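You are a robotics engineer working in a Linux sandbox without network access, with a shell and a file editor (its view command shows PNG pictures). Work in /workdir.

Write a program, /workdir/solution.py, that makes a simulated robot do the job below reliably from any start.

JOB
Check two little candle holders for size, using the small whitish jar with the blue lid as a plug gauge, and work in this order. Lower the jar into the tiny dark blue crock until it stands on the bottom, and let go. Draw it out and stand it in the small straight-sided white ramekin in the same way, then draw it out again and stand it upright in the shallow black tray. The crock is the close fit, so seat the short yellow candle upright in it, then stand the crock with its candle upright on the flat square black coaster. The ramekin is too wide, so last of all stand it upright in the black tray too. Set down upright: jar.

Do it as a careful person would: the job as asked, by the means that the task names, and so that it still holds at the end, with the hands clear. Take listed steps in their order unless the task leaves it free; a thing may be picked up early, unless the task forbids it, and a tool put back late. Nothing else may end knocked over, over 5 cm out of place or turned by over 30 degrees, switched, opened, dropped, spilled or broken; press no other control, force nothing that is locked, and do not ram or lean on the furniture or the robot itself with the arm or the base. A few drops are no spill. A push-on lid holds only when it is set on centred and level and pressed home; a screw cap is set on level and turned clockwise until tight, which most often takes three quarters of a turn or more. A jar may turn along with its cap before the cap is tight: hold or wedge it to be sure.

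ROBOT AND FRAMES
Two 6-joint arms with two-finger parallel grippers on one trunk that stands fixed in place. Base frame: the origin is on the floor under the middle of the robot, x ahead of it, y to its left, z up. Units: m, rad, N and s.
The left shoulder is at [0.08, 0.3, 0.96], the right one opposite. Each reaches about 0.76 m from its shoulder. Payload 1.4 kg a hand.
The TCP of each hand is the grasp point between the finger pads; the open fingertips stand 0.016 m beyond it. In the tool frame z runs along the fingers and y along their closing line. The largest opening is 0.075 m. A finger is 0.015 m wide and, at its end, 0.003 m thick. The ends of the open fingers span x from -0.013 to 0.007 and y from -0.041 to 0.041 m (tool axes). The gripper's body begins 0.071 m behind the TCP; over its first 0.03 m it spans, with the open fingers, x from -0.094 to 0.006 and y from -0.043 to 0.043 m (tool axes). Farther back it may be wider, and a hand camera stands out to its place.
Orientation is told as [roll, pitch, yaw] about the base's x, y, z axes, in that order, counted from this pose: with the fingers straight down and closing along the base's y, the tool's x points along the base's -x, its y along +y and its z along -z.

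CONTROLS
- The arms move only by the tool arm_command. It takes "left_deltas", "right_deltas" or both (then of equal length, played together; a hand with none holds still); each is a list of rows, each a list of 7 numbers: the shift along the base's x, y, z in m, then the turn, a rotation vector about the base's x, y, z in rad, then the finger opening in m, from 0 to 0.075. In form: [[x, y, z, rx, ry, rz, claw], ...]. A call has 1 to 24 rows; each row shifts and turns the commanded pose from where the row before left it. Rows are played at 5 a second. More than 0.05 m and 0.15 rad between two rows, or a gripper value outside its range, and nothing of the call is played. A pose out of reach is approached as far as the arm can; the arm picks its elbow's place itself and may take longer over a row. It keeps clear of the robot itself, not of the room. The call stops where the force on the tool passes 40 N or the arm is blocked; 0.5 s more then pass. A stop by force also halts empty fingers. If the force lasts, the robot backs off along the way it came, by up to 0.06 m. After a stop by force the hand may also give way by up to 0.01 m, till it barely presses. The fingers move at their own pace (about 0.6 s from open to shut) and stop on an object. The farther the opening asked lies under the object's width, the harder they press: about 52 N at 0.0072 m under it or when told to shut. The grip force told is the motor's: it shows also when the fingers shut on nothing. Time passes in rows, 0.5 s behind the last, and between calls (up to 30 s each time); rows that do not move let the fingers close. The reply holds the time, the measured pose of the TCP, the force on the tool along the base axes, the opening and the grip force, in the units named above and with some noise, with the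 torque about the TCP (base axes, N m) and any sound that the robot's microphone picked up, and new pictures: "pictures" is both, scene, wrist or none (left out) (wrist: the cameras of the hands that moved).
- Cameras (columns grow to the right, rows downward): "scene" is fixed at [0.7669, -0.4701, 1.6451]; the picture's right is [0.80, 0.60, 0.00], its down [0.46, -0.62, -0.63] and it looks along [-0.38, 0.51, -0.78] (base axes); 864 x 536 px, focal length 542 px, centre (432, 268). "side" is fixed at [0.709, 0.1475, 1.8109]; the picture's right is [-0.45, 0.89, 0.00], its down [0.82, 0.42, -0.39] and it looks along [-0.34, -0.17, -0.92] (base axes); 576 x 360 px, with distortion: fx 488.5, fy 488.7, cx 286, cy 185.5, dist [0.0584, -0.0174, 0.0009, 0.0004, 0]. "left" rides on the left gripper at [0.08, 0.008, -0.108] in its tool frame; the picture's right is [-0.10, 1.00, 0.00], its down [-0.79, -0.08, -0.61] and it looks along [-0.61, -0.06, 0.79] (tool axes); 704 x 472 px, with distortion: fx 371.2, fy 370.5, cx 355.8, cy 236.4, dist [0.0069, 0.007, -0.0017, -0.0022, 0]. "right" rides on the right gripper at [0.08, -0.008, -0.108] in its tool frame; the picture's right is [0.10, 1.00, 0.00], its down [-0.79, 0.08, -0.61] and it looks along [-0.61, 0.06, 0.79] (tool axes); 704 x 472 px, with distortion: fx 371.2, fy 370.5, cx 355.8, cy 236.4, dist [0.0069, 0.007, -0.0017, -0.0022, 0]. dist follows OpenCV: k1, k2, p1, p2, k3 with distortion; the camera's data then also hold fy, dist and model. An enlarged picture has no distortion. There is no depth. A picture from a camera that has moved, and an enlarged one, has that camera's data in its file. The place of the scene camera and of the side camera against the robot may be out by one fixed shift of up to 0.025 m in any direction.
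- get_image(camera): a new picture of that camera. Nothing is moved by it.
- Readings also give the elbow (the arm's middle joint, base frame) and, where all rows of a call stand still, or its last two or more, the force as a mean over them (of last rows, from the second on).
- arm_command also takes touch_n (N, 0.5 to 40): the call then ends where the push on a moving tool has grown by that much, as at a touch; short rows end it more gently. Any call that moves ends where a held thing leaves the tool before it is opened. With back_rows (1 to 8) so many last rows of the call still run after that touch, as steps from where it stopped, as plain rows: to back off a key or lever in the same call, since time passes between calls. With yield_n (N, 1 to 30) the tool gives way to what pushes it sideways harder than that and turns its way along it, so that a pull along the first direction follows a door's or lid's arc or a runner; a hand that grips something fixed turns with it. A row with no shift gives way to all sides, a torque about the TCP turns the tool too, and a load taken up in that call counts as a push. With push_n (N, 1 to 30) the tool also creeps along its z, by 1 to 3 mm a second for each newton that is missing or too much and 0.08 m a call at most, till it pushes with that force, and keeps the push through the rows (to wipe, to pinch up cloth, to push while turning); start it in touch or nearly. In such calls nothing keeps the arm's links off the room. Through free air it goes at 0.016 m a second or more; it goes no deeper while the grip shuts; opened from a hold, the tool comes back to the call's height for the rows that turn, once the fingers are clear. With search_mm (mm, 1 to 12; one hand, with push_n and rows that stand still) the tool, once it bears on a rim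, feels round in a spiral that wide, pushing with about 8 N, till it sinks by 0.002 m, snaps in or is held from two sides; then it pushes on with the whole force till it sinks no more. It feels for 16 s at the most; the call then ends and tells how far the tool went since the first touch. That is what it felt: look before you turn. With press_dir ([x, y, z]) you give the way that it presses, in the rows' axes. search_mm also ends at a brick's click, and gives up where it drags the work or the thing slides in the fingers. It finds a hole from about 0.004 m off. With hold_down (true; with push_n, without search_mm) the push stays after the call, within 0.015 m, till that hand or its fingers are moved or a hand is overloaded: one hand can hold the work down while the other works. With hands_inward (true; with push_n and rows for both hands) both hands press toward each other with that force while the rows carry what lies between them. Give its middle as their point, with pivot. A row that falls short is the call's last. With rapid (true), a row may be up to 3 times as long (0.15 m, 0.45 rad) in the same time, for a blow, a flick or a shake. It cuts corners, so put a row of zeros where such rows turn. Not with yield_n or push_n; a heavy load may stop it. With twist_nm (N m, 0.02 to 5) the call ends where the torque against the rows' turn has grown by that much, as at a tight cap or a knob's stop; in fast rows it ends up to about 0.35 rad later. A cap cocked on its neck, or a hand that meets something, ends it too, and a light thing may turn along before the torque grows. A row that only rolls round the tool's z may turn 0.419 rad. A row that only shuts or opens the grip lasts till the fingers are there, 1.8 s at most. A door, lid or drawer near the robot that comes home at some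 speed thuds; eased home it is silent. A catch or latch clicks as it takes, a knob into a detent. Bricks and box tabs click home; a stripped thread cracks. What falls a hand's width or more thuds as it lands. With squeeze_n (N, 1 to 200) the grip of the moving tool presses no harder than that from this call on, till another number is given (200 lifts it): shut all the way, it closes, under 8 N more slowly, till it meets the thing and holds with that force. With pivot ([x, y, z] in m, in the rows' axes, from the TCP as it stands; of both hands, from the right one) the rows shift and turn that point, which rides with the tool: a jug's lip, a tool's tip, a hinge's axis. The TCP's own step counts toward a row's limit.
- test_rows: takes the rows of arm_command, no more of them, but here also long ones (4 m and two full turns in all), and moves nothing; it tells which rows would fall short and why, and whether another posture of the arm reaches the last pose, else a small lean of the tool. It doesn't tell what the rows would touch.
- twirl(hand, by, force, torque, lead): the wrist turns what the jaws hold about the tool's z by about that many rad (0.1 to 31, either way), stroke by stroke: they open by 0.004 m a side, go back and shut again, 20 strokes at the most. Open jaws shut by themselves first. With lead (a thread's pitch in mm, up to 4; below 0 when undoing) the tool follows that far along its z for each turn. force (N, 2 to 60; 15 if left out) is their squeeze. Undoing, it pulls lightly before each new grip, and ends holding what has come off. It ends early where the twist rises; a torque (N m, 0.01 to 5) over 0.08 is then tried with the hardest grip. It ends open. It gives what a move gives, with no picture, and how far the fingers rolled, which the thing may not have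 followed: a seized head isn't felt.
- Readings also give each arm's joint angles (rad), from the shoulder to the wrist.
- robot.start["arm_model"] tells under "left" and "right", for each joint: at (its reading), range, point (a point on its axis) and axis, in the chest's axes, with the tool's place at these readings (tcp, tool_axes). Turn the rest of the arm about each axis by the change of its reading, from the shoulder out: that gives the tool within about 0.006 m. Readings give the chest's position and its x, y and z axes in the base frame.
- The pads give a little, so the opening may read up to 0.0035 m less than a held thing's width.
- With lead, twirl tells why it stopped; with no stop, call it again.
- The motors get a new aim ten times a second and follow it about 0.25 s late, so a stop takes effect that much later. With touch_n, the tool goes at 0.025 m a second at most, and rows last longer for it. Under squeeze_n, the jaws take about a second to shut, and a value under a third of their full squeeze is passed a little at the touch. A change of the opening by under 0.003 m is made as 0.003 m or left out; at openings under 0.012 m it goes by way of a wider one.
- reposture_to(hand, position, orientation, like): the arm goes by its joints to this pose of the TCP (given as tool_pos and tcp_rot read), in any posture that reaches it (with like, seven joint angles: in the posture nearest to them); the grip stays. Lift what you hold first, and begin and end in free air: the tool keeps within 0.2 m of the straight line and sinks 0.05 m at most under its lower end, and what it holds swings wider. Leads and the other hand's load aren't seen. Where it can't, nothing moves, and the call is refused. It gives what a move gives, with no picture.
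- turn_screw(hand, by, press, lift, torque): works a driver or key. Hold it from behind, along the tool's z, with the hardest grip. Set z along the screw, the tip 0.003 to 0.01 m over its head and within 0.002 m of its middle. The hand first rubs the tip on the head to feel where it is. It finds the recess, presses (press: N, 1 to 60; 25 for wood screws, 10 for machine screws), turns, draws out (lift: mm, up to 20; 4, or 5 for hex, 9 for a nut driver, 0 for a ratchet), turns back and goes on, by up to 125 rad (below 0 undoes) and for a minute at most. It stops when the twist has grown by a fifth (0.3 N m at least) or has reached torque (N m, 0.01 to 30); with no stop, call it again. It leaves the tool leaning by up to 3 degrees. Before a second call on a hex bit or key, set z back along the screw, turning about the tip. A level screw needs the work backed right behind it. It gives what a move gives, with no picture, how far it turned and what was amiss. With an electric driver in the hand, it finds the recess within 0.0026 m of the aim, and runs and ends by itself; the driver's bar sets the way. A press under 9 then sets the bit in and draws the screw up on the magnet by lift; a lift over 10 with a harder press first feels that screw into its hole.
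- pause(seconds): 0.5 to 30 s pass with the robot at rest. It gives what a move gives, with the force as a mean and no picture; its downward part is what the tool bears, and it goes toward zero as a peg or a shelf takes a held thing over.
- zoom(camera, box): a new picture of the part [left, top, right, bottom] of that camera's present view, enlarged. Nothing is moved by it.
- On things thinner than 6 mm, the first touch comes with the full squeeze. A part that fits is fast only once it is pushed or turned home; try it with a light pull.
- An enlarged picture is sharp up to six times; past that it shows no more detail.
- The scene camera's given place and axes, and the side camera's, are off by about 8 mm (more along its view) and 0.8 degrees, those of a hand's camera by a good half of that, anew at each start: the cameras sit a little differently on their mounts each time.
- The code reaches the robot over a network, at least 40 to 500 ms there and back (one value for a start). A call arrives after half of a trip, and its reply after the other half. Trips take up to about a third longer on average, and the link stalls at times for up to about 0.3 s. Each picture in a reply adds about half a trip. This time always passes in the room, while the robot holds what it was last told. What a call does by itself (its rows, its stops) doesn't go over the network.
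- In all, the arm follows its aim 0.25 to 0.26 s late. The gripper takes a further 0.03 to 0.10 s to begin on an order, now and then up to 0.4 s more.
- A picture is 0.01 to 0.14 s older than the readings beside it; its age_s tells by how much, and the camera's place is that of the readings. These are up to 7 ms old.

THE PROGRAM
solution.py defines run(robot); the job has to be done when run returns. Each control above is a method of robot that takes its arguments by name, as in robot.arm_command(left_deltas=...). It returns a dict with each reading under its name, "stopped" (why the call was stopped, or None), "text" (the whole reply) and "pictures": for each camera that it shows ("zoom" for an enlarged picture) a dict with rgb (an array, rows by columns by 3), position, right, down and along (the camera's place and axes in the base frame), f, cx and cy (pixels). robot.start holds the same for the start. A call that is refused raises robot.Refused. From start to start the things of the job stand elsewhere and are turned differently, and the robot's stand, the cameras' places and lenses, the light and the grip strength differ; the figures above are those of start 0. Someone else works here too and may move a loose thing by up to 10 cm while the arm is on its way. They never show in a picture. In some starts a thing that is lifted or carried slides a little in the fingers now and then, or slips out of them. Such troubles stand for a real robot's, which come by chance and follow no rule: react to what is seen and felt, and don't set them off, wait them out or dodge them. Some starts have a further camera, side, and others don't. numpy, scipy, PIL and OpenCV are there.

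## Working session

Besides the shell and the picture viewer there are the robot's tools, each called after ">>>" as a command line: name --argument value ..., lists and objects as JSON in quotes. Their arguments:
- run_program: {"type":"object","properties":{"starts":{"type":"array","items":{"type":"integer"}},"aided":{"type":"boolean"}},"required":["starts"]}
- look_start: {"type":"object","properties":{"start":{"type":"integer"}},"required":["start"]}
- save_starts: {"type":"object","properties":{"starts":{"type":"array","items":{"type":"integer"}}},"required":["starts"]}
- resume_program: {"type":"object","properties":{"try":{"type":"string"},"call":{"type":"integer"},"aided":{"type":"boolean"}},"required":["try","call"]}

Start 0 reads:
time_s: 0.0
left_tool_pos: [0.3061, 0.3002, 0.8847]
left_tcp_rot: [0.007, -0.002, -0.009]
left_ft_force: [-0.5, -0.9, 0.5]
left_moment: [0.02, 0.0, 0.0]
left_opening: 0.075
left_grip_force: 0.1
left_joint angles: [0.003, 0.138, 0.0, 2.065, 0.937, 1.578, -0.005]
left_elbow: [0.116, 0.2999, 1.2209]
right_tool_pos: [0.3085, -0.2997, 0.8844]
right_tcp_rot: [-0.005, -0.012, 0.009]
right_ft_force: [0.1, 0.5, -0.3]
right_moment: [0.02, -0.01, 0.03]
right_opening: 0.075
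right_grip_force: 0.0
right_joint angles: [0.005, 0.138, 0.0, 2.065, 0.927, 1.576, -0.003]
right_elbow: [0.116, -0.3001, 1.2211]
chest position: [-0.0001, -0.0, 0.9601]
chest axes: [[1.0, 0.0, 0.0], [0.0, 1.0, 0.0], [0.0, 0.0, 1.0]]
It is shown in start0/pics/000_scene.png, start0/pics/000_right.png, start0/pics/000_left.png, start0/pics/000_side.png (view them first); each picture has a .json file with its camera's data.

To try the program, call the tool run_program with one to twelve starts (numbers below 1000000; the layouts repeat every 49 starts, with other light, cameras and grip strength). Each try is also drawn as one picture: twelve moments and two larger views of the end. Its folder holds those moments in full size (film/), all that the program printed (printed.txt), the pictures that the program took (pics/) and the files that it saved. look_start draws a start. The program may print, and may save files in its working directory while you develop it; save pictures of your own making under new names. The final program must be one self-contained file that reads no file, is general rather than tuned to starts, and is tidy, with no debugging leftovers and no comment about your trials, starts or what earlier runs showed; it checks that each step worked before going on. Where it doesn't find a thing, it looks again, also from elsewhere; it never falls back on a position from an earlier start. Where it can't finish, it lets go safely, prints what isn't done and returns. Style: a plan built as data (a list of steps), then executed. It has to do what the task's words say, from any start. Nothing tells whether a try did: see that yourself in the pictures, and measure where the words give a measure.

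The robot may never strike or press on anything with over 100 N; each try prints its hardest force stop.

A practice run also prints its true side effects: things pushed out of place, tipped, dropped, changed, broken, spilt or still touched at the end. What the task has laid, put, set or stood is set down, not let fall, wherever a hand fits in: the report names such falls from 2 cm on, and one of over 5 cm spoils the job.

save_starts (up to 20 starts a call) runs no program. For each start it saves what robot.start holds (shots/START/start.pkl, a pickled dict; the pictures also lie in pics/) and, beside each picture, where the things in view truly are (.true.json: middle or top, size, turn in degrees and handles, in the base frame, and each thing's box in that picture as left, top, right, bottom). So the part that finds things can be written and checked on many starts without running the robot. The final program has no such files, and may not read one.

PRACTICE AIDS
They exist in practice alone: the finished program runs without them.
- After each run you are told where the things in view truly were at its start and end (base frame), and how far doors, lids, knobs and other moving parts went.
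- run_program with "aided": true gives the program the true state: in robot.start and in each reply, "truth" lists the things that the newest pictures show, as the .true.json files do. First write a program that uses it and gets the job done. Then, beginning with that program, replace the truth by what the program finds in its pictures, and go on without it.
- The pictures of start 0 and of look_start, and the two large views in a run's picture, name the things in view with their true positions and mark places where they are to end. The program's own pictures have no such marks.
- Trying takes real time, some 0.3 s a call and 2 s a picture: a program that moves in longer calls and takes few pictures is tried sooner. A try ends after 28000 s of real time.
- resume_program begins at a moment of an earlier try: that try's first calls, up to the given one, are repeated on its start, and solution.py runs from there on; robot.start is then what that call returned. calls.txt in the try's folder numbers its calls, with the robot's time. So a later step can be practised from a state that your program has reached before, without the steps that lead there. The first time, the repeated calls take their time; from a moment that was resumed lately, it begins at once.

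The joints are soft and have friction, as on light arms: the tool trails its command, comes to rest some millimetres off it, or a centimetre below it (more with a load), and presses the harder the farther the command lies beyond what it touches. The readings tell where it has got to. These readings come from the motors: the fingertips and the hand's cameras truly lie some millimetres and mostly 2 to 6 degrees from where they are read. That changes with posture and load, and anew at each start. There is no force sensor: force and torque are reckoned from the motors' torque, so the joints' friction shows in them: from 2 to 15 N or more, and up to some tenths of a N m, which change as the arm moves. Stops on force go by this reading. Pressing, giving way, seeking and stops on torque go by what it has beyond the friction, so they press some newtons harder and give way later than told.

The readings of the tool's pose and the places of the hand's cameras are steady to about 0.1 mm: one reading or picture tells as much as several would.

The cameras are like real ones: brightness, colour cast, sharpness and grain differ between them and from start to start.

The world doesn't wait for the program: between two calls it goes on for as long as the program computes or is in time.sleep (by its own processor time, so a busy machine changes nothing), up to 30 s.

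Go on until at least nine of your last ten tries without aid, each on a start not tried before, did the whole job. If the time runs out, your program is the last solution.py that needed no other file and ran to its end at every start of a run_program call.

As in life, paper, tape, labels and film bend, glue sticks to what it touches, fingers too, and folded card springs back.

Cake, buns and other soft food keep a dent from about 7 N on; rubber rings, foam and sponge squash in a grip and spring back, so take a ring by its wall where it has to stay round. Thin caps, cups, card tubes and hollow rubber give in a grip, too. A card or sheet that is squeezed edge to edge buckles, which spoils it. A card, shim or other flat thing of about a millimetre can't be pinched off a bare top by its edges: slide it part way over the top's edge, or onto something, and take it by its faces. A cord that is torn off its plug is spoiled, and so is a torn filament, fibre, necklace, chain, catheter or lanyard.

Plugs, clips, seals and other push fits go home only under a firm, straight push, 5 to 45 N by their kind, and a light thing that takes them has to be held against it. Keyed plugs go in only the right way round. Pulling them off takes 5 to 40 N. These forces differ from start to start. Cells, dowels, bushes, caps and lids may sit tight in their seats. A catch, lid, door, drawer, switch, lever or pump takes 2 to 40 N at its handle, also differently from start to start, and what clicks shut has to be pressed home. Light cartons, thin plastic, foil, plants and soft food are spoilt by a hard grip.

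```bash
cd /workdir; ls -laR . | head -50; nproc; free -g; python3 -c "import numpy, scipy, cv2, PIL; print(numpy.__version__, scipy.__version__, cv2.__version__, PIL.__version__)"; python3 --version; pip list 2>/dev/null
```

```text
.:
total 16
drwxr-xr-x  4 agent agent 4096 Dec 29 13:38 .
drwxr-xr-x 22 root  root  4096 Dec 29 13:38 ..
drwxr-xr-x  2 agent agent 4096 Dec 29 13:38 pics
drwxr-xr-x  3 agent agent 4096 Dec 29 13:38 start0

./pics:
total 8
drwxr-xr-x 2 agent agent 4096 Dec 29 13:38 .
drwxr-xr-x 4 agent agent 4096 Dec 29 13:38 ..

./start0:
total 12
drwxr-xr-x 3 agent agent 4096 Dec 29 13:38 .
drwxr-xr-x 4 agent agent 4096 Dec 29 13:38 ..
drwxr-xr-x 2 agent agent 4096 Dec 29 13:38 pics

./start0/pics:
total 2000
drwxr-xr-x 2 agent agent   4096 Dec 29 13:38 .
drwxr-xr-x 3 agent agent   4096 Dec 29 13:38 ..
-rw-r--r-- 1 agent agent    274 Jan  1  1970 000_left.json
-rw-r--r-- 1 agent agent 464346 Jan  1  1970 000_left.png
-rw-r--r-- 1 agent agent    278 Jan  1  1970 000_right.json
-rw-r--r-- 1 agent agent 454873 Jan  1  1970 000_right.png
-rw-r--r-- 1 agent agent    198 Jan  1  1970 000_scene.json
-rw-r--r-- 1 agent agent 739477 Jan  1  1970 000_scene.png
-rw-r--r-- 1 agent agent    274 Jan  1  1970 000_side.json
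-rw-r--r-- 1 agent agent 355055 Jan  1  1970 000_side.png
2
               total        used        free      shared  buff/cache   available
Mem:               3           0           3           0           0           3
Swap:              0           0           0
2.3.5 1.16.1 4.12.0 12.3.0
Python 3.13.15
```

View /workdir/start0/pics/000_scene.png

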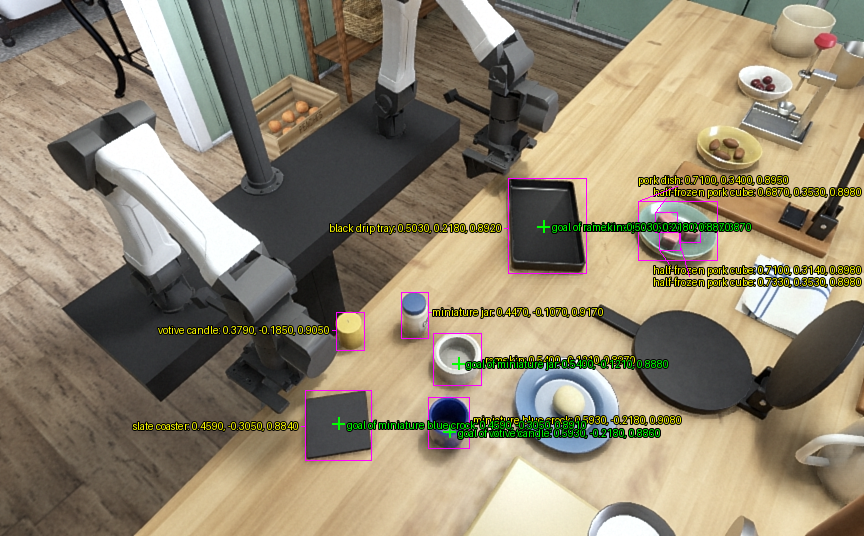

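View /workdir/start0/pics/000_right.png

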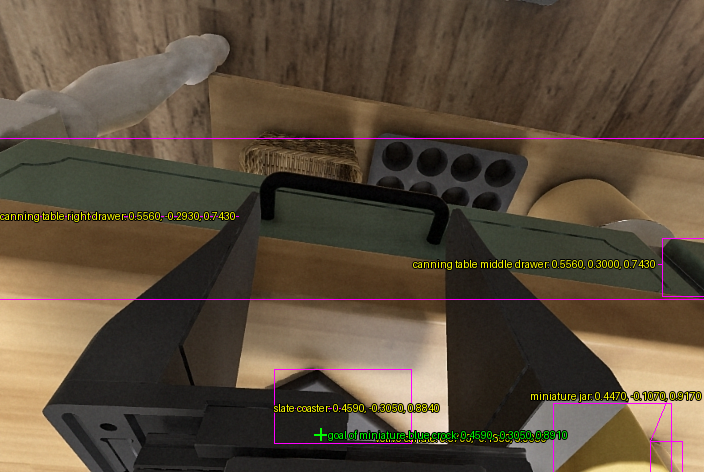

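View /workdir/start0/pics/000_left.png

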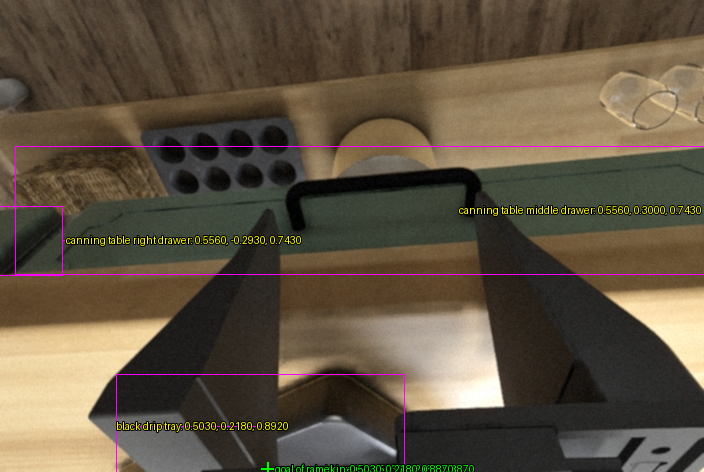

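View /workdir/start0/pics/000_side.png

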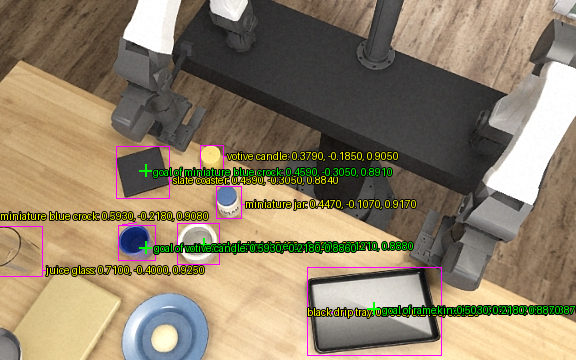

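>>> save_starts --starts '[0,1,2,3,4,5,6,7,8,9,10,11,12,13,14,15,16,17,18,19]'

```text
shots/0: start.pkl, pics/000_scene.true.json, pics/000_right.true.json, pics/000_left.true.json, pics/000_side.true.json
shots/1: start.pkl, pics/000_scene.true.json, pics/000_right.true.json, pics/000_left.true.json, pics/000_side.true.json
shots/2: start.pkl, pics/000_scene.true.json, pics/000_right.true.json, pics/000_left.true.json, pics/000_side.true.json
shots/3: start.pkl, pics/000_scene.true.json, pics/000_right.true.json, pics/000_left.true.json, pics/000_side.true.json
shots/4: start.pkl, pics/000_scene.true.json, pics/000_right.true.json, pics/000_left.true.json, pics/000_side.true.json
shots/5: start.pkl, pics/000_scene.true.json, pics/000_right.true.json, pics/000_left.true.json, pics/000_side.true.json
shots/6: start.pkl, pics/000_scene.true.json, pics/000_right.true.json, pics/000_left.true.json, pics/000_side.true.json
shots/7: start.pkl, pics/000_scene.true.json, pics/000_right.true.json, pics/000_left.true.json, pics/000_side.true.json
shots/8: start.pkl, pics/000_scene.true.json, pics/000_right.true.json, pics/000_left.true.json, pics/000_side.true.json
shots/9: start.pkl, pics/000_scene.true.json, pics/000_right.true.json, pics/000_left.true.json, pics/000_side.true.json
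shots/10: start.pkl, pics/000_scene.true.json, pics/000_right.true.json, pics/000_left.true.json, pics/000_side.true.json
shots/11: start.pkl, pics/000_scene.true.json, pics/000_right.true.json, pics/000_left.true.json, pics/000_side.true.json
shots/12: start.pkl, pics/000_scene.true.json, pics/000_right.true.json, pics/000_left.true.json, pics/000_side.true.json
shots/13: start.pkl, pics/000_scene.true.json, pics/000_right.true.json, pics/000_left.true.json, pics/000_side.true.json
shots/14: start.pkl, pics/000_scene.true.json, pics/000_right.true.json, pics/000_left.true.json, pics/000_side.true.json
shots/15: start.pkl, pics/000_scene.true.json, pics/000_right.true.json, pics/000_left.true.json, pics/000_side.true.json
shots/16: start.pkl, pics/000_scene.true.json, pics/000_right.true.json, pics/000_left.true.json, pics/000_side.true.json
shots/17: start.pkl, pics/000_scene.true.json, pics/000_right.true.json, pics/000_left.true.json, pics/000_side.true.json
shots/18: start.pkl, pics/000_scene.true.json, pics/000_right.true.json, pics/000_left.true.json, pics/000_side.true.json
shots/19: start.pkl, pics/000_scene.true.json, pics/000_right.true.json, pics/000_left.true.json, pics/000_side.true.json
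```

```bash
cd /workdir; cat start0/pics/*.json; ls -R shots | head -40
```

```text
{"position": [0.2253, 0.3083, 0.9928], "right": [0.1061, 0.9944, 0.0065], "down": [0.7846, -0.0877, 0.6138], "along": [0.611, -0.06, -0.7894], "f": 371.2, "cx": 355.8, "cy": 236.4, "fy": 370.5, "dist": [0.0069, 0.007, -0.0017, -0.0022, 0], "model": "radial", "age_s": 0.027}{"position": [0.2269, -0.3073, 0.9917], "right": [-0.1051, 0.9945, -0.0068], "down": [0.7787, 0.0865, 0.6214], "along": [0.6185, 0.0601, -0.7835], "f": 371.2, "cx": 355.8, "cy": 236.4, "fy": 370.5, "dist": [0.0069, 0.007, -0.0017, -0.0022, 0], "model": "radial", "age_s": 0.044}{"position": [0.7669, -0.4701, 1.6451], "right": [0.8034, 0.5954, 0.0], "down": [0.4618, -0.6231, -0.6312], "along": [-0.3758, 0.5072, -0.7756], "f": 542.3, "cx": 432.0, "cy": 268.0, "age_s": 0.054}{"position": [0.709, 0.1475, 1.8109], "right": [-0.4505, 0.8928, 0.0], "down": [0.8239, 0.4158, -0.385], "along": [-0.3437, -0.1735, -0.9229], "f": 488.5, "cx": 286.0, "cy": 185.5, "fy": 488.7, "dist": [0.0584, -0.0174, 0.0009, 0.0004, 0], "model": "radial", "age_s": 0.024}shots:
0
1
10
11
12
13
14
15
16
17
18
19
2
3
4
5
6
7
8
9

shots/0:
pics
start.pkl

shots/0/pics:
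000_left.json
000_left.png
000_left.true.json
000_right.json
000_right.png
000_right.true.json
000_scene.json
000_scene.png
000_scene.true.json
000_side.json
000_side.png
000_side.true.json
```

```bash
cd /workdir; cat shots/0/pics/000_scene.true.json; echo; python3 -c "
import pickle, numpy as np
s=pickle.load(open('shots/0/start.pkl','rb'))
for k,v in s.items():
    if k=='pictures':
        for c,p in v.items(): print(c,{a:(b.shape if hasattr(b,'shape') and b.ndim==3 else b) for a,b in p.items()})
    else: print(k, ':', v)
"
```

```text
{"time_s": 0.0, "things": [{"name": "miniature jar", "centre": [0.447, -0.107, 0.917], "size": [0.042, 0.042, 0.075], "yaw": 129.0, "tilt": 0, "foot_top_z": [0.88, 0.955], "box": [401, 292, 428, 338]}, {"name": "blue pot", "top": [0.593, -0.218, 0.886], "size": [0.033, 0.033], "yaw": 80.0}, {"name": "ramekin", "top": [0.54, -0.121, 0.888], "size": [0.042, 0.042], "yaw": 109.0}, {"name": "black drip tray", "centre": [0.503, 0.218, 0.892], "size": [0.22, 0.13, 0.025], "yaw": 123.0, "tilt": 0, "foot_top_z": [0.88, 0.905], "box": [508, 178, 586, 273]}, {"name": "votive candle", "centre": [0.379, -0.185, 0.905], "size": [0.04, 0.04, 0.05], "yaw": -167.0, "tilt": 0, "foot_top_z": [0.88, 0.93], "box": [336, 312, 364, 350]}, {"name": "miniature blue crock", "centre": [0.593, -0.218, 0.908], "size": [0.056, 0.055, 0.055], "yaw": 80.0, "tilt": 0, "foot_top_z": [0.88, 0.935], "box": [428, 397, 469, 448]}, {"name": "slate coaster", "centre": [0.459, -0.305, 0.884], "size": [0.09, 0.09, 0.008], "yaw": -44.0, "tilt": 0, "foot_top_z": [0.88, 0.888], "box": [305, 390, 371, 460]}, {"name": "ramekin", "centre": [0.54, -0.121, 0.897], "size": [0.072, 0.072, 0.035], "yaw": 109.0, "tilt": 0, "foot_top_z": [0.88, 0.915], "box": [433, 333, 481, 385]}, {"name":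 "canning table right drawer", "centre": [0.556, -0.293, 0.743], "handles": [[0.358, -0.293, 0.758]], "moves": "slides", "axis": [-1.0, 0.0, 0.0], "now": 0.0, "shut_open": [0.0, 0.36]}, {"name": "canning table middle drawer", "centre": [0.556, 0.3, 0.743], "handles": [[0.358, 0.3, 0.758]], "moves": "slides", "axis": [-1.0, 0.0, 0.0], "now": 0.0, "shut_open": [0.0, 0.36]}, {"name": "half-frozen pork cube", "centre": [0.687, 0.353, 0.898], "size": [0.027, 0.027, 0.027], "yaw": 150.0, "tilt": 0, "foot_top_z": [0.885, 0.912], "box": [655, 212, 677, 232]}, {"name": "half-frozen pork cube", "centre": [0.71, 0.314, 0.898], "size": [0.027, 0.027, 0.027], "yaw": -90.0, "tilt": 0, "foot_top_z": [0.885, 0.912], "box": [659, 229, 680, 250]}, {"name": "pork dish", "centre": [0.71, 0.34, 0.895], "size": [0.14, 0.133, 0.029], "yaw": -90.0, "tilt": 0, "foot_top_z": [0.88, 0.909], "box": [638, 201, 717, 260]}, {"name": "juice glass", "centre": [0.71, -0.4, 0.925], "size": [0.072, 0.07, 0.09], "yaw": -90.0, "tilt": 0, "foot_top_z": [0.88, 0.97]}, {"name": "half-frozen pork cube", "centre": [0.733, 0.353, 0.898], "size": [0.027, 0.027, 0.027], "yaw": 30.0, "tilt": 0, "foot_top_z": [0.885, 0.912], "box": [679, 223, 700, 242]}]}
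stopped : None
text : time_s: 0.0
left_tool_pos: [0.3061, 0.3002, 0.8847]
left_tcp_rot: [0.007, -0.002, -0.009]
left_ft_force: [-0.5, -0.9, 0.5]
left_moment: [0.02, 0.0, 0.0]
left_opening: 0.075
left_grip_force: 0.1
left_joint angles: [0.003, 0.138, 0.0, 2.065, 0.937, 1.578, -0.005]
left_elbow: [0.116, 0.2999, 1.2209]
right_tool_pos: [0.3085, -0.2997, 0.8844]
right_tcp_rot: [-0.005, -0.012, 0.009]
right_ft_force: [0.1, 0.5, -0.3]
right_moment: [0.02, -0.01, 0.03]
right_opening: 0.075
right_grip_force: 0.0
right_joint angles: [0.005, 0.138, 0.0, 2.065, 0.927, 1.576, -0.003]
right_elbow: [0.116, -0.3001, 1.2211]
chest position: [-0.0001, -0.0, 0.9601]
chest axes: [[1.0, 0.0, 0.0], [0.0, 1.0, 0.0], [0.0, 0.0, 1.0]]
time_s : 0.0
left_tool_pos : [0.3061, 0.3002, 0.8847]
left_tcp_rot : [0.007, -0.002, -0.009]
left_ft_force : [-0.5, -0.9, 0.5]
left_moment : [0.02, 0.0, 0.0]
left_opening : 0.075
left_grip_force : 0.1
left_joint angles : [0.003, 0.138, 0.0, 2.065, 0.937, 1.578, -0.005]
left_elbow : [0.116, 0.2999, 1.2209]
right_tool_pos : [0.3085, -0.2997, 0.8844]
right_tcp_rot : [-0.005, -0.012, 0.009]
right_ft_force : [0.1, 0.5, -0.3]
right_moment : [0.02, -0.01, 0.03]
right_opening : 0.075
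right_grip_force : 0.0
right_joint angles : [0.005, 0.138, 0.0, 2.065, 0.927, 1.576, -0.003]
right_elbow : [0.116, -0.3001, 1.2211]
chest position : [-0.0001, -0.0, 0.9601]
chest axes : [[1.0, 0.0, 0.0], [0.0, 1.0, 0.0], [0.0, 0.0, 1.0]]
scene {'position': array([ 0.7669, -0.4701,  1.6451]), 'right': array([0.8034, 0.5954, 0.    ]), 'down': array([ 0.4618, -0.6231, -0.6312]), 'along': array([-0.3758,  0.5072, -0.7756]), 'f': 542.3, 'cx': 432.0, 'cy': 268.0, 'age_s': 0.054, 'rgb': (536, 864, 3)}
right {'position': array([ 0.2269, -0.3073,  0.9917]), 'right': array([-0.1051,  0.9945, -0.0068]), 'down': array([0.7787, 0.0865, 0.6214]), 'along': array([ 0.6185,  0.0601, -0.7835]), 'f': 371.2, 'cx': 355.8, 'cy': 236.4, 'fy': 370.5, 'dist': array([ 0.0069,  0.007 , -0.0017, -0.0022,  0.    ]), 'model': 'radial', 'age_s': 0.044, 'rgb': (472, 704, 3)}
left {'position': array([0.2253, 0.3083, 0.9928]), 'right': array([0.1061, 0.9944, 0.0065]), 'down': array([ 0.7846, -0.0877,  0.6138]), 'along': array([ 0.611 , -0.06  , -0.7894]), 'f': 371.2, 'cx': 355.8, 'cy': 236.4, 'fy': 370.5, 'dist': array([ 0.0069,  0.007 , -0.0017, -0.0022,  0.    ]), 'model': 'radial', 'age_s': 0.027, 'rgb': (472, 704, 3)}
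side {'position': array([0.709 , 0.1475, 1.8109]), 'right': array([-0.4505,  0.8928,  0.    ]), 'down': array([ 0.8239,  0.4158, -0.385 ]), 'along': array([-0.3437, -0.1735, -0.9229]), 'f': 488.5, 'cx': 286.0, 'cy': 185.5, 'fy': 488.7, 'dist': array([ 0.0584, -0.0174,  0.0009,  0.0004,  0.    ]), 'model': 'radial', 'age_s': 0.024, 'rgb': (360, 576, 3)}
arm_model : {'left': {'at': [0.00367, 0.13858, 0.0, 2.06438, 0.93707, 1.57708, -0.00454], 'range': [[-2.58309, 3.01942], [-1.53589, 2.05949], [0.0, 0.0], [0.03491, 3.05433], [-1.53589, 1.53589], [0.03491, 3.10669], [-2.05949, 2.05949]], 'point': [[0.06, 0.3, -0.0409], [0.08, 0.2999, 0.0], [0.08, 0.2999, 0.0], [0.1164, 0.2998, 0.2615], [0.3496, 0.2989, 0.1651], [0.3892, 0.2988, 0.0912], [0.3497, 0.2991, 0.0558]], 'axis': [[0.0, 0.0, -1.0], [0.0037, 1.0, 0.0], [0.0, 0.0, 0.0], [0.0037, 1.0, 0.0], [0.0037, 1.0, 0.0], [1.0, -0.0037, 0.0016], [-0.0016, -0.0063, 1.0]], 'slides': [False, False, False, False, False, False, False], 'tcp': [0.306, 0.3003, -0.0752], 'tool_axes': [[-1.0, 0.0083, -0.0016], [0.0082, 0.9999, 0.0063], [0.0016, 0.0063, -1.0]]}, 'right': {'at': [0.00524, 0.1384, 0.0, 2.06455, 0.92729, 1.57638, -0.00332], 'range': [[-2.58309, 3.01942], [-1.53589, 2.05949], [0.0, 0.0], [0.03491, 3.05433], [-1.53589, 1.53589], [0.03491, 3.10669], [-2.05949, 2.05949]], 'point': [[0.06, -0.3, -0.0409], [0.08, -0.2999, 0.0], [0.08, -0.2999, 0.0], [0.1164, -0.2997, 0.2615], [0.3495, -0.2985, 0.1651], [0.3899, -0.2983, 0.0916], [0.3508, -0.2987, 0.0558]], 'axis': [[0.0, 0.0, 1.0], [-0.0052, 1.0, 0.0], [0.0, 0.0, 0.0], [-0.0052, 1.0, 0.0], [-0.0052, 1.0, 0.0], [-0.9999, -0.0052, -0.0114], [0.0114, -0.0055, -0.9999]], 'slides': [False, False, False, False, False, False, False], 'tcp': [0.3083, -0.2998, -0.0757], 'tool_axes': [[-0.9999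, -0.0084, -0.0113], [-0.0084, 1.0, -0.0056], [0.0114, -0.0055, -0.9999]]}}
```

>>> save_starts --starts '[20,21,22,23,24,25,26,27,28,29,30,31,32,33,34,35,36,37,38,39]'

```text
shots/20: start.pkl, pics/000_scene.true.json, pics/000_right.true.json, pics/000_left.true.json, pics/000_side.true.json
shots/21: start.pkl, pics/000_scene.true.json, pics/000_right.true.json, pics/000_left.true.json, pics/000_side.true.json
shots/22: start.pkl, pics/000_scene.true.json, pics/000_right.true.json, pics/000_left.true.json, pics/000_side.true.json
shots/23: start.pkl, pics/000_scene.true.json, pics/000_right.true.json, pics/000_left.true.json, pics/000_side.true.json
shots/24: start.pkl, pics/000_scene.true.json, pics/000_right.true.json, pics/000_left.true.json, pics/000_side.true.json
shots/25: start.pkl, pics/000_scene.true.json, pics/000_right.true.json, pics/000_left.true.json, pics/000_side.true.json
shots/26: start.pkl, pics/000_scene.true.json, pics/000_right.true.json, pics/000_left.true.json, pics/000_side.true.json
shots/27: start.pkl, pics/000_scene.true.json, pics/000_right.true.json, pics/000_left.true.json, pics/000_side.true.json
shots/28: start.pkl, pics/000_scene.true.json, pics/000_right.true.json, pics/000_left.true.json, pics/000_side.true.json
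shots/29: start.pkl, pics/000_scene.true.json, pics/000_right.true.json, pics/000_left.true.json, pics/000_side.true.json
shots/30: start.pkl, pics/000_scene.true.json, pics/000_right.true.json, pics/000_left.true.json, pics/000_side.true.json
shots/31: start.pkl, pics/000_scene.true.json, pics/000_right.true.json, pics/000_left.true.json, pics/000_side.true.json
shots/32: start.pkl, pics/000_scene.true.json, pics/000_right.true.json, pics/000_left.true.json, pics/000_side.true.json
shots/33: start.pkl, pics/000_scene.true.json, pics/000_right.true.json, pics/000_left.true.json, pics/000_side.true.json
shots/34: start.pkl, pics/000_scene.true.json, pics/000_right.true.json, pics/000_left.true.json, pics/000_side.true.json
shots/35: start.pkl, pics/000_scene.true.json, pics/000_right.true.json, pics/000_left.true.json, pics/000_side.true.json
shots/36: start.pkl, pics/000_scene.true.json, pics/000_right.true.json, pics/000_left.true.json, pics/000_side.true.json
shots/37: start.pkl, pics/000_scene.true.json, pics/000_right.true.json, pics/000_left.true.json, pics/000_side.true.json
shots/38: start.pkl, pics/000_scene.true.json, pics/000_right.true.json, pics/000_left.true.json, pics/000_side.true.json
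shots/39: start.pkl, pics/000_scene.true.json, pics/000_right.true.json, pics/000_left.true.json, pics/000_side.true.json
```

```bash
cd /workdir; mkdir -p dev; cat > dev/mont.py <<'E'
import pickle, numpy as np, cv2, sys
def load(i): return pickle.load(open(f'/workdir/shots/{i}/start.pkl','rb'))
for k in range(0,40,4):
    ims=[]
    for i in range(k,k+4):
        im=load(i)['pictures']['scene']['rgb'].copy()
        cv2.putText(im,str(i),(10,30),0,1,(255,0,0),2)
        ims.append(im)
    m=np.vstack([np.hstack(ims[:2]),np.hstack(ims[2:])])
    cv2.imwrite(f'dev/m{k}.png',m[...,::-1])
E
python3 dev/mont.py; python3 - <<'E'
import json,pickle,numpy as np
names=['miniature jar','miniature blue crock','ramekin','votive candle','slate coaster','black drip tray']
for i in range(40):
    T={}
    oth=set()
    for c in ['scene','side','left','right']:
        try: t=json.load(open(f'/workdir/shots/{i}/pics/000_{c}.true.json'))['things']
        except: continue
        for a in t:
            if a['name'] in names and 'centre' in a: T[a['name']]=a
            else: oth.add(a['name'])
    s=pickle.load(open(f'/workdir/shots/{i}/start.pkl','rb'))
    print(i,' '.join(f"{n.split()[-1][:3]}({T[n]['centre'][0]:.2f},{T[n]['centre'][1]:.2f})" if n in T else n+' --' for n in names), T['miniature jar']['foot_top_z'][0], s['chest position'], s['pictures']['scene']['position'], list(s['pictures']))
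E
```

```text
0 jar(0.45,-0.11) cro(0.59,-0.22) ram(0.54,-0.12) can(0.38,-0.18) coa(0.46,-0.30) tra(0.50,0.22) 0.88 [-0.0001, -0.0, 0.9601] [ 0.7669 -0.4701  1.6451] ['scene', 'right', 'left', 'side']
1 jar(0.51,-0.05) cro(0.67,-0.16) ram(0.62,-0.03) can(0.47,-0.12) coa(0.55,-0.27) tra(0.49,0.25) 0.88 [0.0, -0.0, 0.96] [ 0.4255 -0.4733  1.719 ] ['scene', 'right', 'left', 'side']
2 jar(0.43,-0.02) cro(0.52,-0.12) ram(0.58,0.01) can(0.42,-0.26) coa(0.64,-0.20) tra(0.58,0.14) 0.88 [-0.0, 0.0, 0.9601] [0.7983 0.5937 1.4578] ['scene', 'right', 'left', 'side']
3 jar(0.49,-0.08) cro(0.62,-0.27) ram(0.60,0.13) can(0.57,-0.06) coa(0.45,-0.33) tra(0.52,0.32) 0.88 [-0.0, -0.0, 0.9601] [0.0667 0.6794 2.0146] ['scene', 'right', 'left', 'side']
4 jar(0.57,0.04) cro(0.69,-0.08) ram(0.66,0.05) can(0.53,-0.15) coa(0.66,-0.34) tra(0.57,0.25) 0.88 [0.0, 0.0002, 0.9599] [ 0.6688 -0.6456  1.642 ] ['scene', 'right', 'left', 'side']
5 jar(0.44,-0.08) cro(0.63,-0.15) ram(0.55,-0.03) can(0.52,-0.15) coa(0.55,-0.28) tra(0.58,0.22) 0.88 [-0.0001, -0.0001, 0.96] [0.1504 0.4322 1.7009] ['scene', 'right', 'left', 'side']
6 jar(0.48,-0.02) cro(0.56,-0.15) ram(0.56,0.07) can(0.45,-0.16) coa(0.52,-0.26) tra(0.45,0.19) 0.88 [-0.0002, -0.0001, 0.96] [ 0.8486 -0.2968  1.6979] ['scene', 'right', 'left', 'side']
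7 jar(0.51,-0.01) cro(0.60,-0.04) ram(0.61,0.10) can(0.48,-0.15) coa(0.58,-0.34) tra(0.54,0.35) 0.88 [-0.0001, -0.0002, 0.9601] [0.9147 0.4585 1.6936] ['scene', 'right', 'left', 'side']
8 jar(0.50,0.04) cro(0.70,-0.15) ram(0.64,0.11) can(0.58,-0.04) coa(0.67,-0.30) tra(0.56,0.29) 0.88 [-0.0, 0.0002, 0.9598] [ 1.1714 -0.1967  1.6045] ['scene', 'right', 'left', 'side']
9 jar(0.38,0.16) cro(0.53,-0.04) ram(0.53,0.11) can(0.45,-0.00) coa(0.43,-0.23) tra(0.49,0.34) 0.88 [0.0, 0.0, 0.9601] [ 0.7466 -0.3194  1.6859] ['scene', 'right', 'left', 'side']
10 jar(0.42,-0.04) cro(0.61,-0.07) ram(0.62,0.09) can(0.53,0.07) coa(0.48,-0.28) tra(0.49,0.30) 0.88 [0.0001, -0.0001, 0.96] [0.2734 0.5593 1.7114] ['scene', 'right', 'left', 'side']
11 jar(0.55,-0.08) cro(0.64,-0.13) ram(0.58,0.04) can(0.43,-0.06) coa(0.54,-0.28) tra(0.56,0.34) 0.88 [-0.0001, -0.0001, 0.9599] [0.9619 0.5788 2.0423] ['scene', 'right', 'left', 'side']
12 jar(0.50,-0.05) cro(0.68,-0.13) ram(0.60,0.03) can(0.54,-0.21) coa(0.65,-0.26) tra(0.51,0.36) 0.88 [0.0001, -0.0, 0.96] [ 0.9422 -0.4089  1.656 ] ['scene', 'right', 'left', 'side']
13 jar(0.53,0.08) cro(0.62,0.06) ram(0.62,0.16) can(0.57,-0.02) coa(0.70,-0.09) tra(0.61,0.42) 0.88 [0.0, 0.0001, 0.9602] [ 0.2819 -0.5196  1.6172] ['scene', 'right', 'left', 'side']
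14 jar(0.49,0.00) cro(0.65,-0.09) ram(0.58,0.10) can(0.62,0.02) coa(0.58,-0.24) tra(0.55,0.31) 0.88 [0.0, 0.0001, 0.9602] [ 0.5718 -0.5154  1.6757] ['scene', 'right', 'left', 'side']
15 jar(0.43,0.18) cro(0.58,-0.08) ram(0.50,0.07) can(0.50,-0.15) coa(0.52,-0.26) tra(0.48,0.35) 0.88 [-0.0001, 0.0, 0.96] [ 0.9733 -0.1522  1.6883] ['scene', 'right', 'left', 'side']
16 jar(0.42,-0.09) cro(0.54,-0.13) ram(0.59,0.04) can(0.43,-0.24) coa(0.58,-0.25) tra(0.53,0.25) 0.88 [0.0002, 0.0, 0.9599] [ 0.9934 -0.0988  1.6759] ['scene', 'right', 'left', 'side']
17 jar(0.43,0.09) cro(0.67,-0.12) ram(0.59,-0.01) can(0.48,-0.16) coa(0.58,-0.31) tra(0.54,0.23) 0.88 [-0.0, -0.0002, 0.9599] [ 0.0743 -0.4411  1.6996] ['scene', 'right', 'left', 'side']
18 jar(0.50,0.13) cro(0.47,-0.03) ram(0.61,0.09) can(0.43,-0.15) coa(0.63,-0.14) tra(0.50,0.36) 0.88 [-0.0001, 0.0, 0.9602] [0.0801 0.558  1.6348] ['scene', 'right', 'left', 'side']
19 jar(0.58,0.07) cro(0.74,-0.06) ram(0.66,0.12) can(0.56,-0.01) coa(0.52,-0.26) tra(0.60,0.33) 0.88 [-0.0, 0.0, 0.9601] [ 1.0695 -0.282   1.6284] ['scene', 'right', 'left', 'side']
20 jar(0.49,0.03) cro(0.62,-0.05) ram(0.63,0.06) can(0.65,-0.13) coa(0.61,-0.31) tra(0.54,0.28) 0.88 [0.0001, 0.0002, 0.9601] [ 0.4588 -0.6497  1.6464] ['scene', 'right', 'left', 'side']
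21 jar(0.44,-0.04) cro(0.60,-0.17) ram(0.57,0.07) can(0.47,0.04) coa(0.54,-0.36) tra(0.44,0.20) 0.88 [0.0, 0.0001, 0.9602] [ 0.1094 -0.5137  1.7194] ['scene', 'right', 'left', 'side']
22 jar(0.43,-0.08) cro(0.58,-0.15) ram(0.62,-0.03) can(0.51,-0.02) coa(0.54,-0.33) tra(0.52,0.30) 0.88 [0.0002, 0.0, 0.9597] [ 0.9976 -0.097   1.7141] ['scene', 'right', 'left', 'side']
23 jar(0.44,0.15) cro(0.58,0.06) ram(0.54,0.16) can(0.49,0.03) coa(0.60,-0.09) tra(0.56,0.39) 0.88 [0.0002, -0.0, 0.9599] [ 0.1411 -0.3943  1.7117] ['scene', 'right', 'left', 'side']
24 jar(0.55,0.03) cro(0.63,-0.07) ram(0.59,0.12) can(0.50,-0.20) coa(0.64,-0.18) tra(0.51,0.34) 0.88 [0.0, -0.0001, 0.96] [0.4723 0.6838 1.6793] ['scene', 'right', 'left', 'side']
25 jar(0.57,-0.02) cro(0.74,-0.08) ram(0.67,0.09) can(0.48,-0.01) coa(0.54,-0.16) tra(0.63,0.38) 0.88 [0.0001, 0.0002, 0.9598] [1.1271 0.4924 1.5737] ['scene', 'right', 'left', 'side']
26 jar(0.53,0.14) cro(0.66,-0.07) ram(0.63,0.08) can(0.54,-0.00) coa(0.53,-0.10) tra(0.58,0.25) 0.88 [0.0002, 0.0002, 0.9601] [ 0.3185 -0.5414  1.583 ] ['scene', 'right', 'left', 'side']
27 jar(0.53,0.10) cro(0.60,-0.00) ram(0.65,0.10) can(0.48,-0.04) coa(0.66,-0.16) tra(0.60,0.35) 0.88 [-0.0, -0.0, 0.9601] [ 0.1314 -0.4518  1.5976] ['scene', 'right', 'left', 'side']
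28 jar(0.49,0.17) cro(0.61,-0.00) ram(0.48,0.07) can(0.48,-0.18) coa(0.63,-0.17) tra(0.54,0.33) 0.88 [0.0001, 0.0, 0.9599] [ 0.8815 -0.2254  1.7444] ['scene', 'right', 'left', 'side']
29 jar(0.58,0.18) cro(0.66,0.04) ram(0.67,0.17) can(0.50,-0.12) coa(0.63,-0.14) tra(0.57,0.45) 0.88 [-0.0001, -0.0001, 0.9601] [0.2322 0.5968 1.7803] ['scene', 'right', 'left', 'side']
30 jar(0.44,-0.08) cro(0.60,-0.10) ram(0.53,0.08) can(0.46,-0.20) coa(0.66,-0.30) tra(0.50,0.33) 0.88 [-0.0001, -0.0001, 0.9601] [0.5237 0.7404 1.6624] ['scene', 'right', 'left', 'side']
31 jar(0.45,0.03) cro(0.60,0.09) ram(0.65,0.24) can(0.42,-0.14) coa(0.66,-0.10) tra(0.46,0.33) 0.88 [-0.0001, 0.0, 0.9598] [ 0.9627 -0.3977  1.5645] ['scene', 'right', 'left', 'side']
32 jar(0.36,0.50) cro(0.53,0.36) ram(0.46,0.46) can(0.48,0.21) coa(0.60,0.18) tra(0.18,0.60) 0.88 [0.0001, 0.0002, 0.9599] [0.4222 0.8914 1.7816] ['scene', 'right', 'left', 'side']
33 jar(0.40,0.18) cro(0.63,-0.07) ram(0.53,0.09) can(0.48,-0.04) coa(0.59,-0.21) tra(0.46,0.40) 0.88 [-0.0001, 0.0001, 0.96] [0.4958 0.5707 1.7596] ['scene', 'right', 'left', 'side']
34 jar(0.63,-0.04) cro(0.74,-0.07) ram(0.63,0.08) can(0.50,0.01) coa(0.58,-0.19) tra(0.58,0.35) 0.88 [0.0001, -0.0, 0.9602] [0.1867 0.6815 2.0116] ['scene', 'right', 'left', 'side']
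35 jar(0.50,0.05) cro(0.62,0.07) ram(0.67,0.16) can(0.49,-0.13) coa(0.53,-0.23) tra(0.60,0.35) 0.88 [-0.0, -0.0, 0.9599] [0.4066 0.6006 1.7128] ['scene', 'right', 'left', 'side']
36 jar(0.46,-0.00) cro(0.59,-0.07) ram(0.62,0.11) can(0.46,-0.13) coa(0.61,-0.28) tra(0.52,0.37) 0.88 [0.0, -0.0, 0.96] [0.2383 0.5788 1.7984] ['scene', 'right', 'left', 'side']
37 jar(0.46,-0.01) cro(0.58,-0.03) ram(0.55,0.12) can(0.37,-0.10) coa(0.56,-0.23) tra(0.47,0.28) 0.88 [0.0001, -0.0001, 0.9601] [ 0.8909 -0.4382  1.5357] ['scene', 'right', 'left', 'side']
38 jar(0.54,0.06) cro(0.72,-0.14) ram(0.63,0.04) can(0.52,-0.14) coa(0.56,-0.25) tra(0.55,0.20) 0.88 [0.0001, -0.0, 0.9602] [ 1.0462 -0.3027  1.5607] ['scene', 'right', 'left', 'side']
39 jar(0.54,-0.03) cro(0.63,-0.12) ram(0.57,0.10) can(0.42,-0.07) coa(0.45,-0.22) tra(0.48,0.38) 0.88 [-0.0, -0.0002, 0.96] [0.4518 0.7998 1.5848] ['scene', 'right', 'left', 'side']
```

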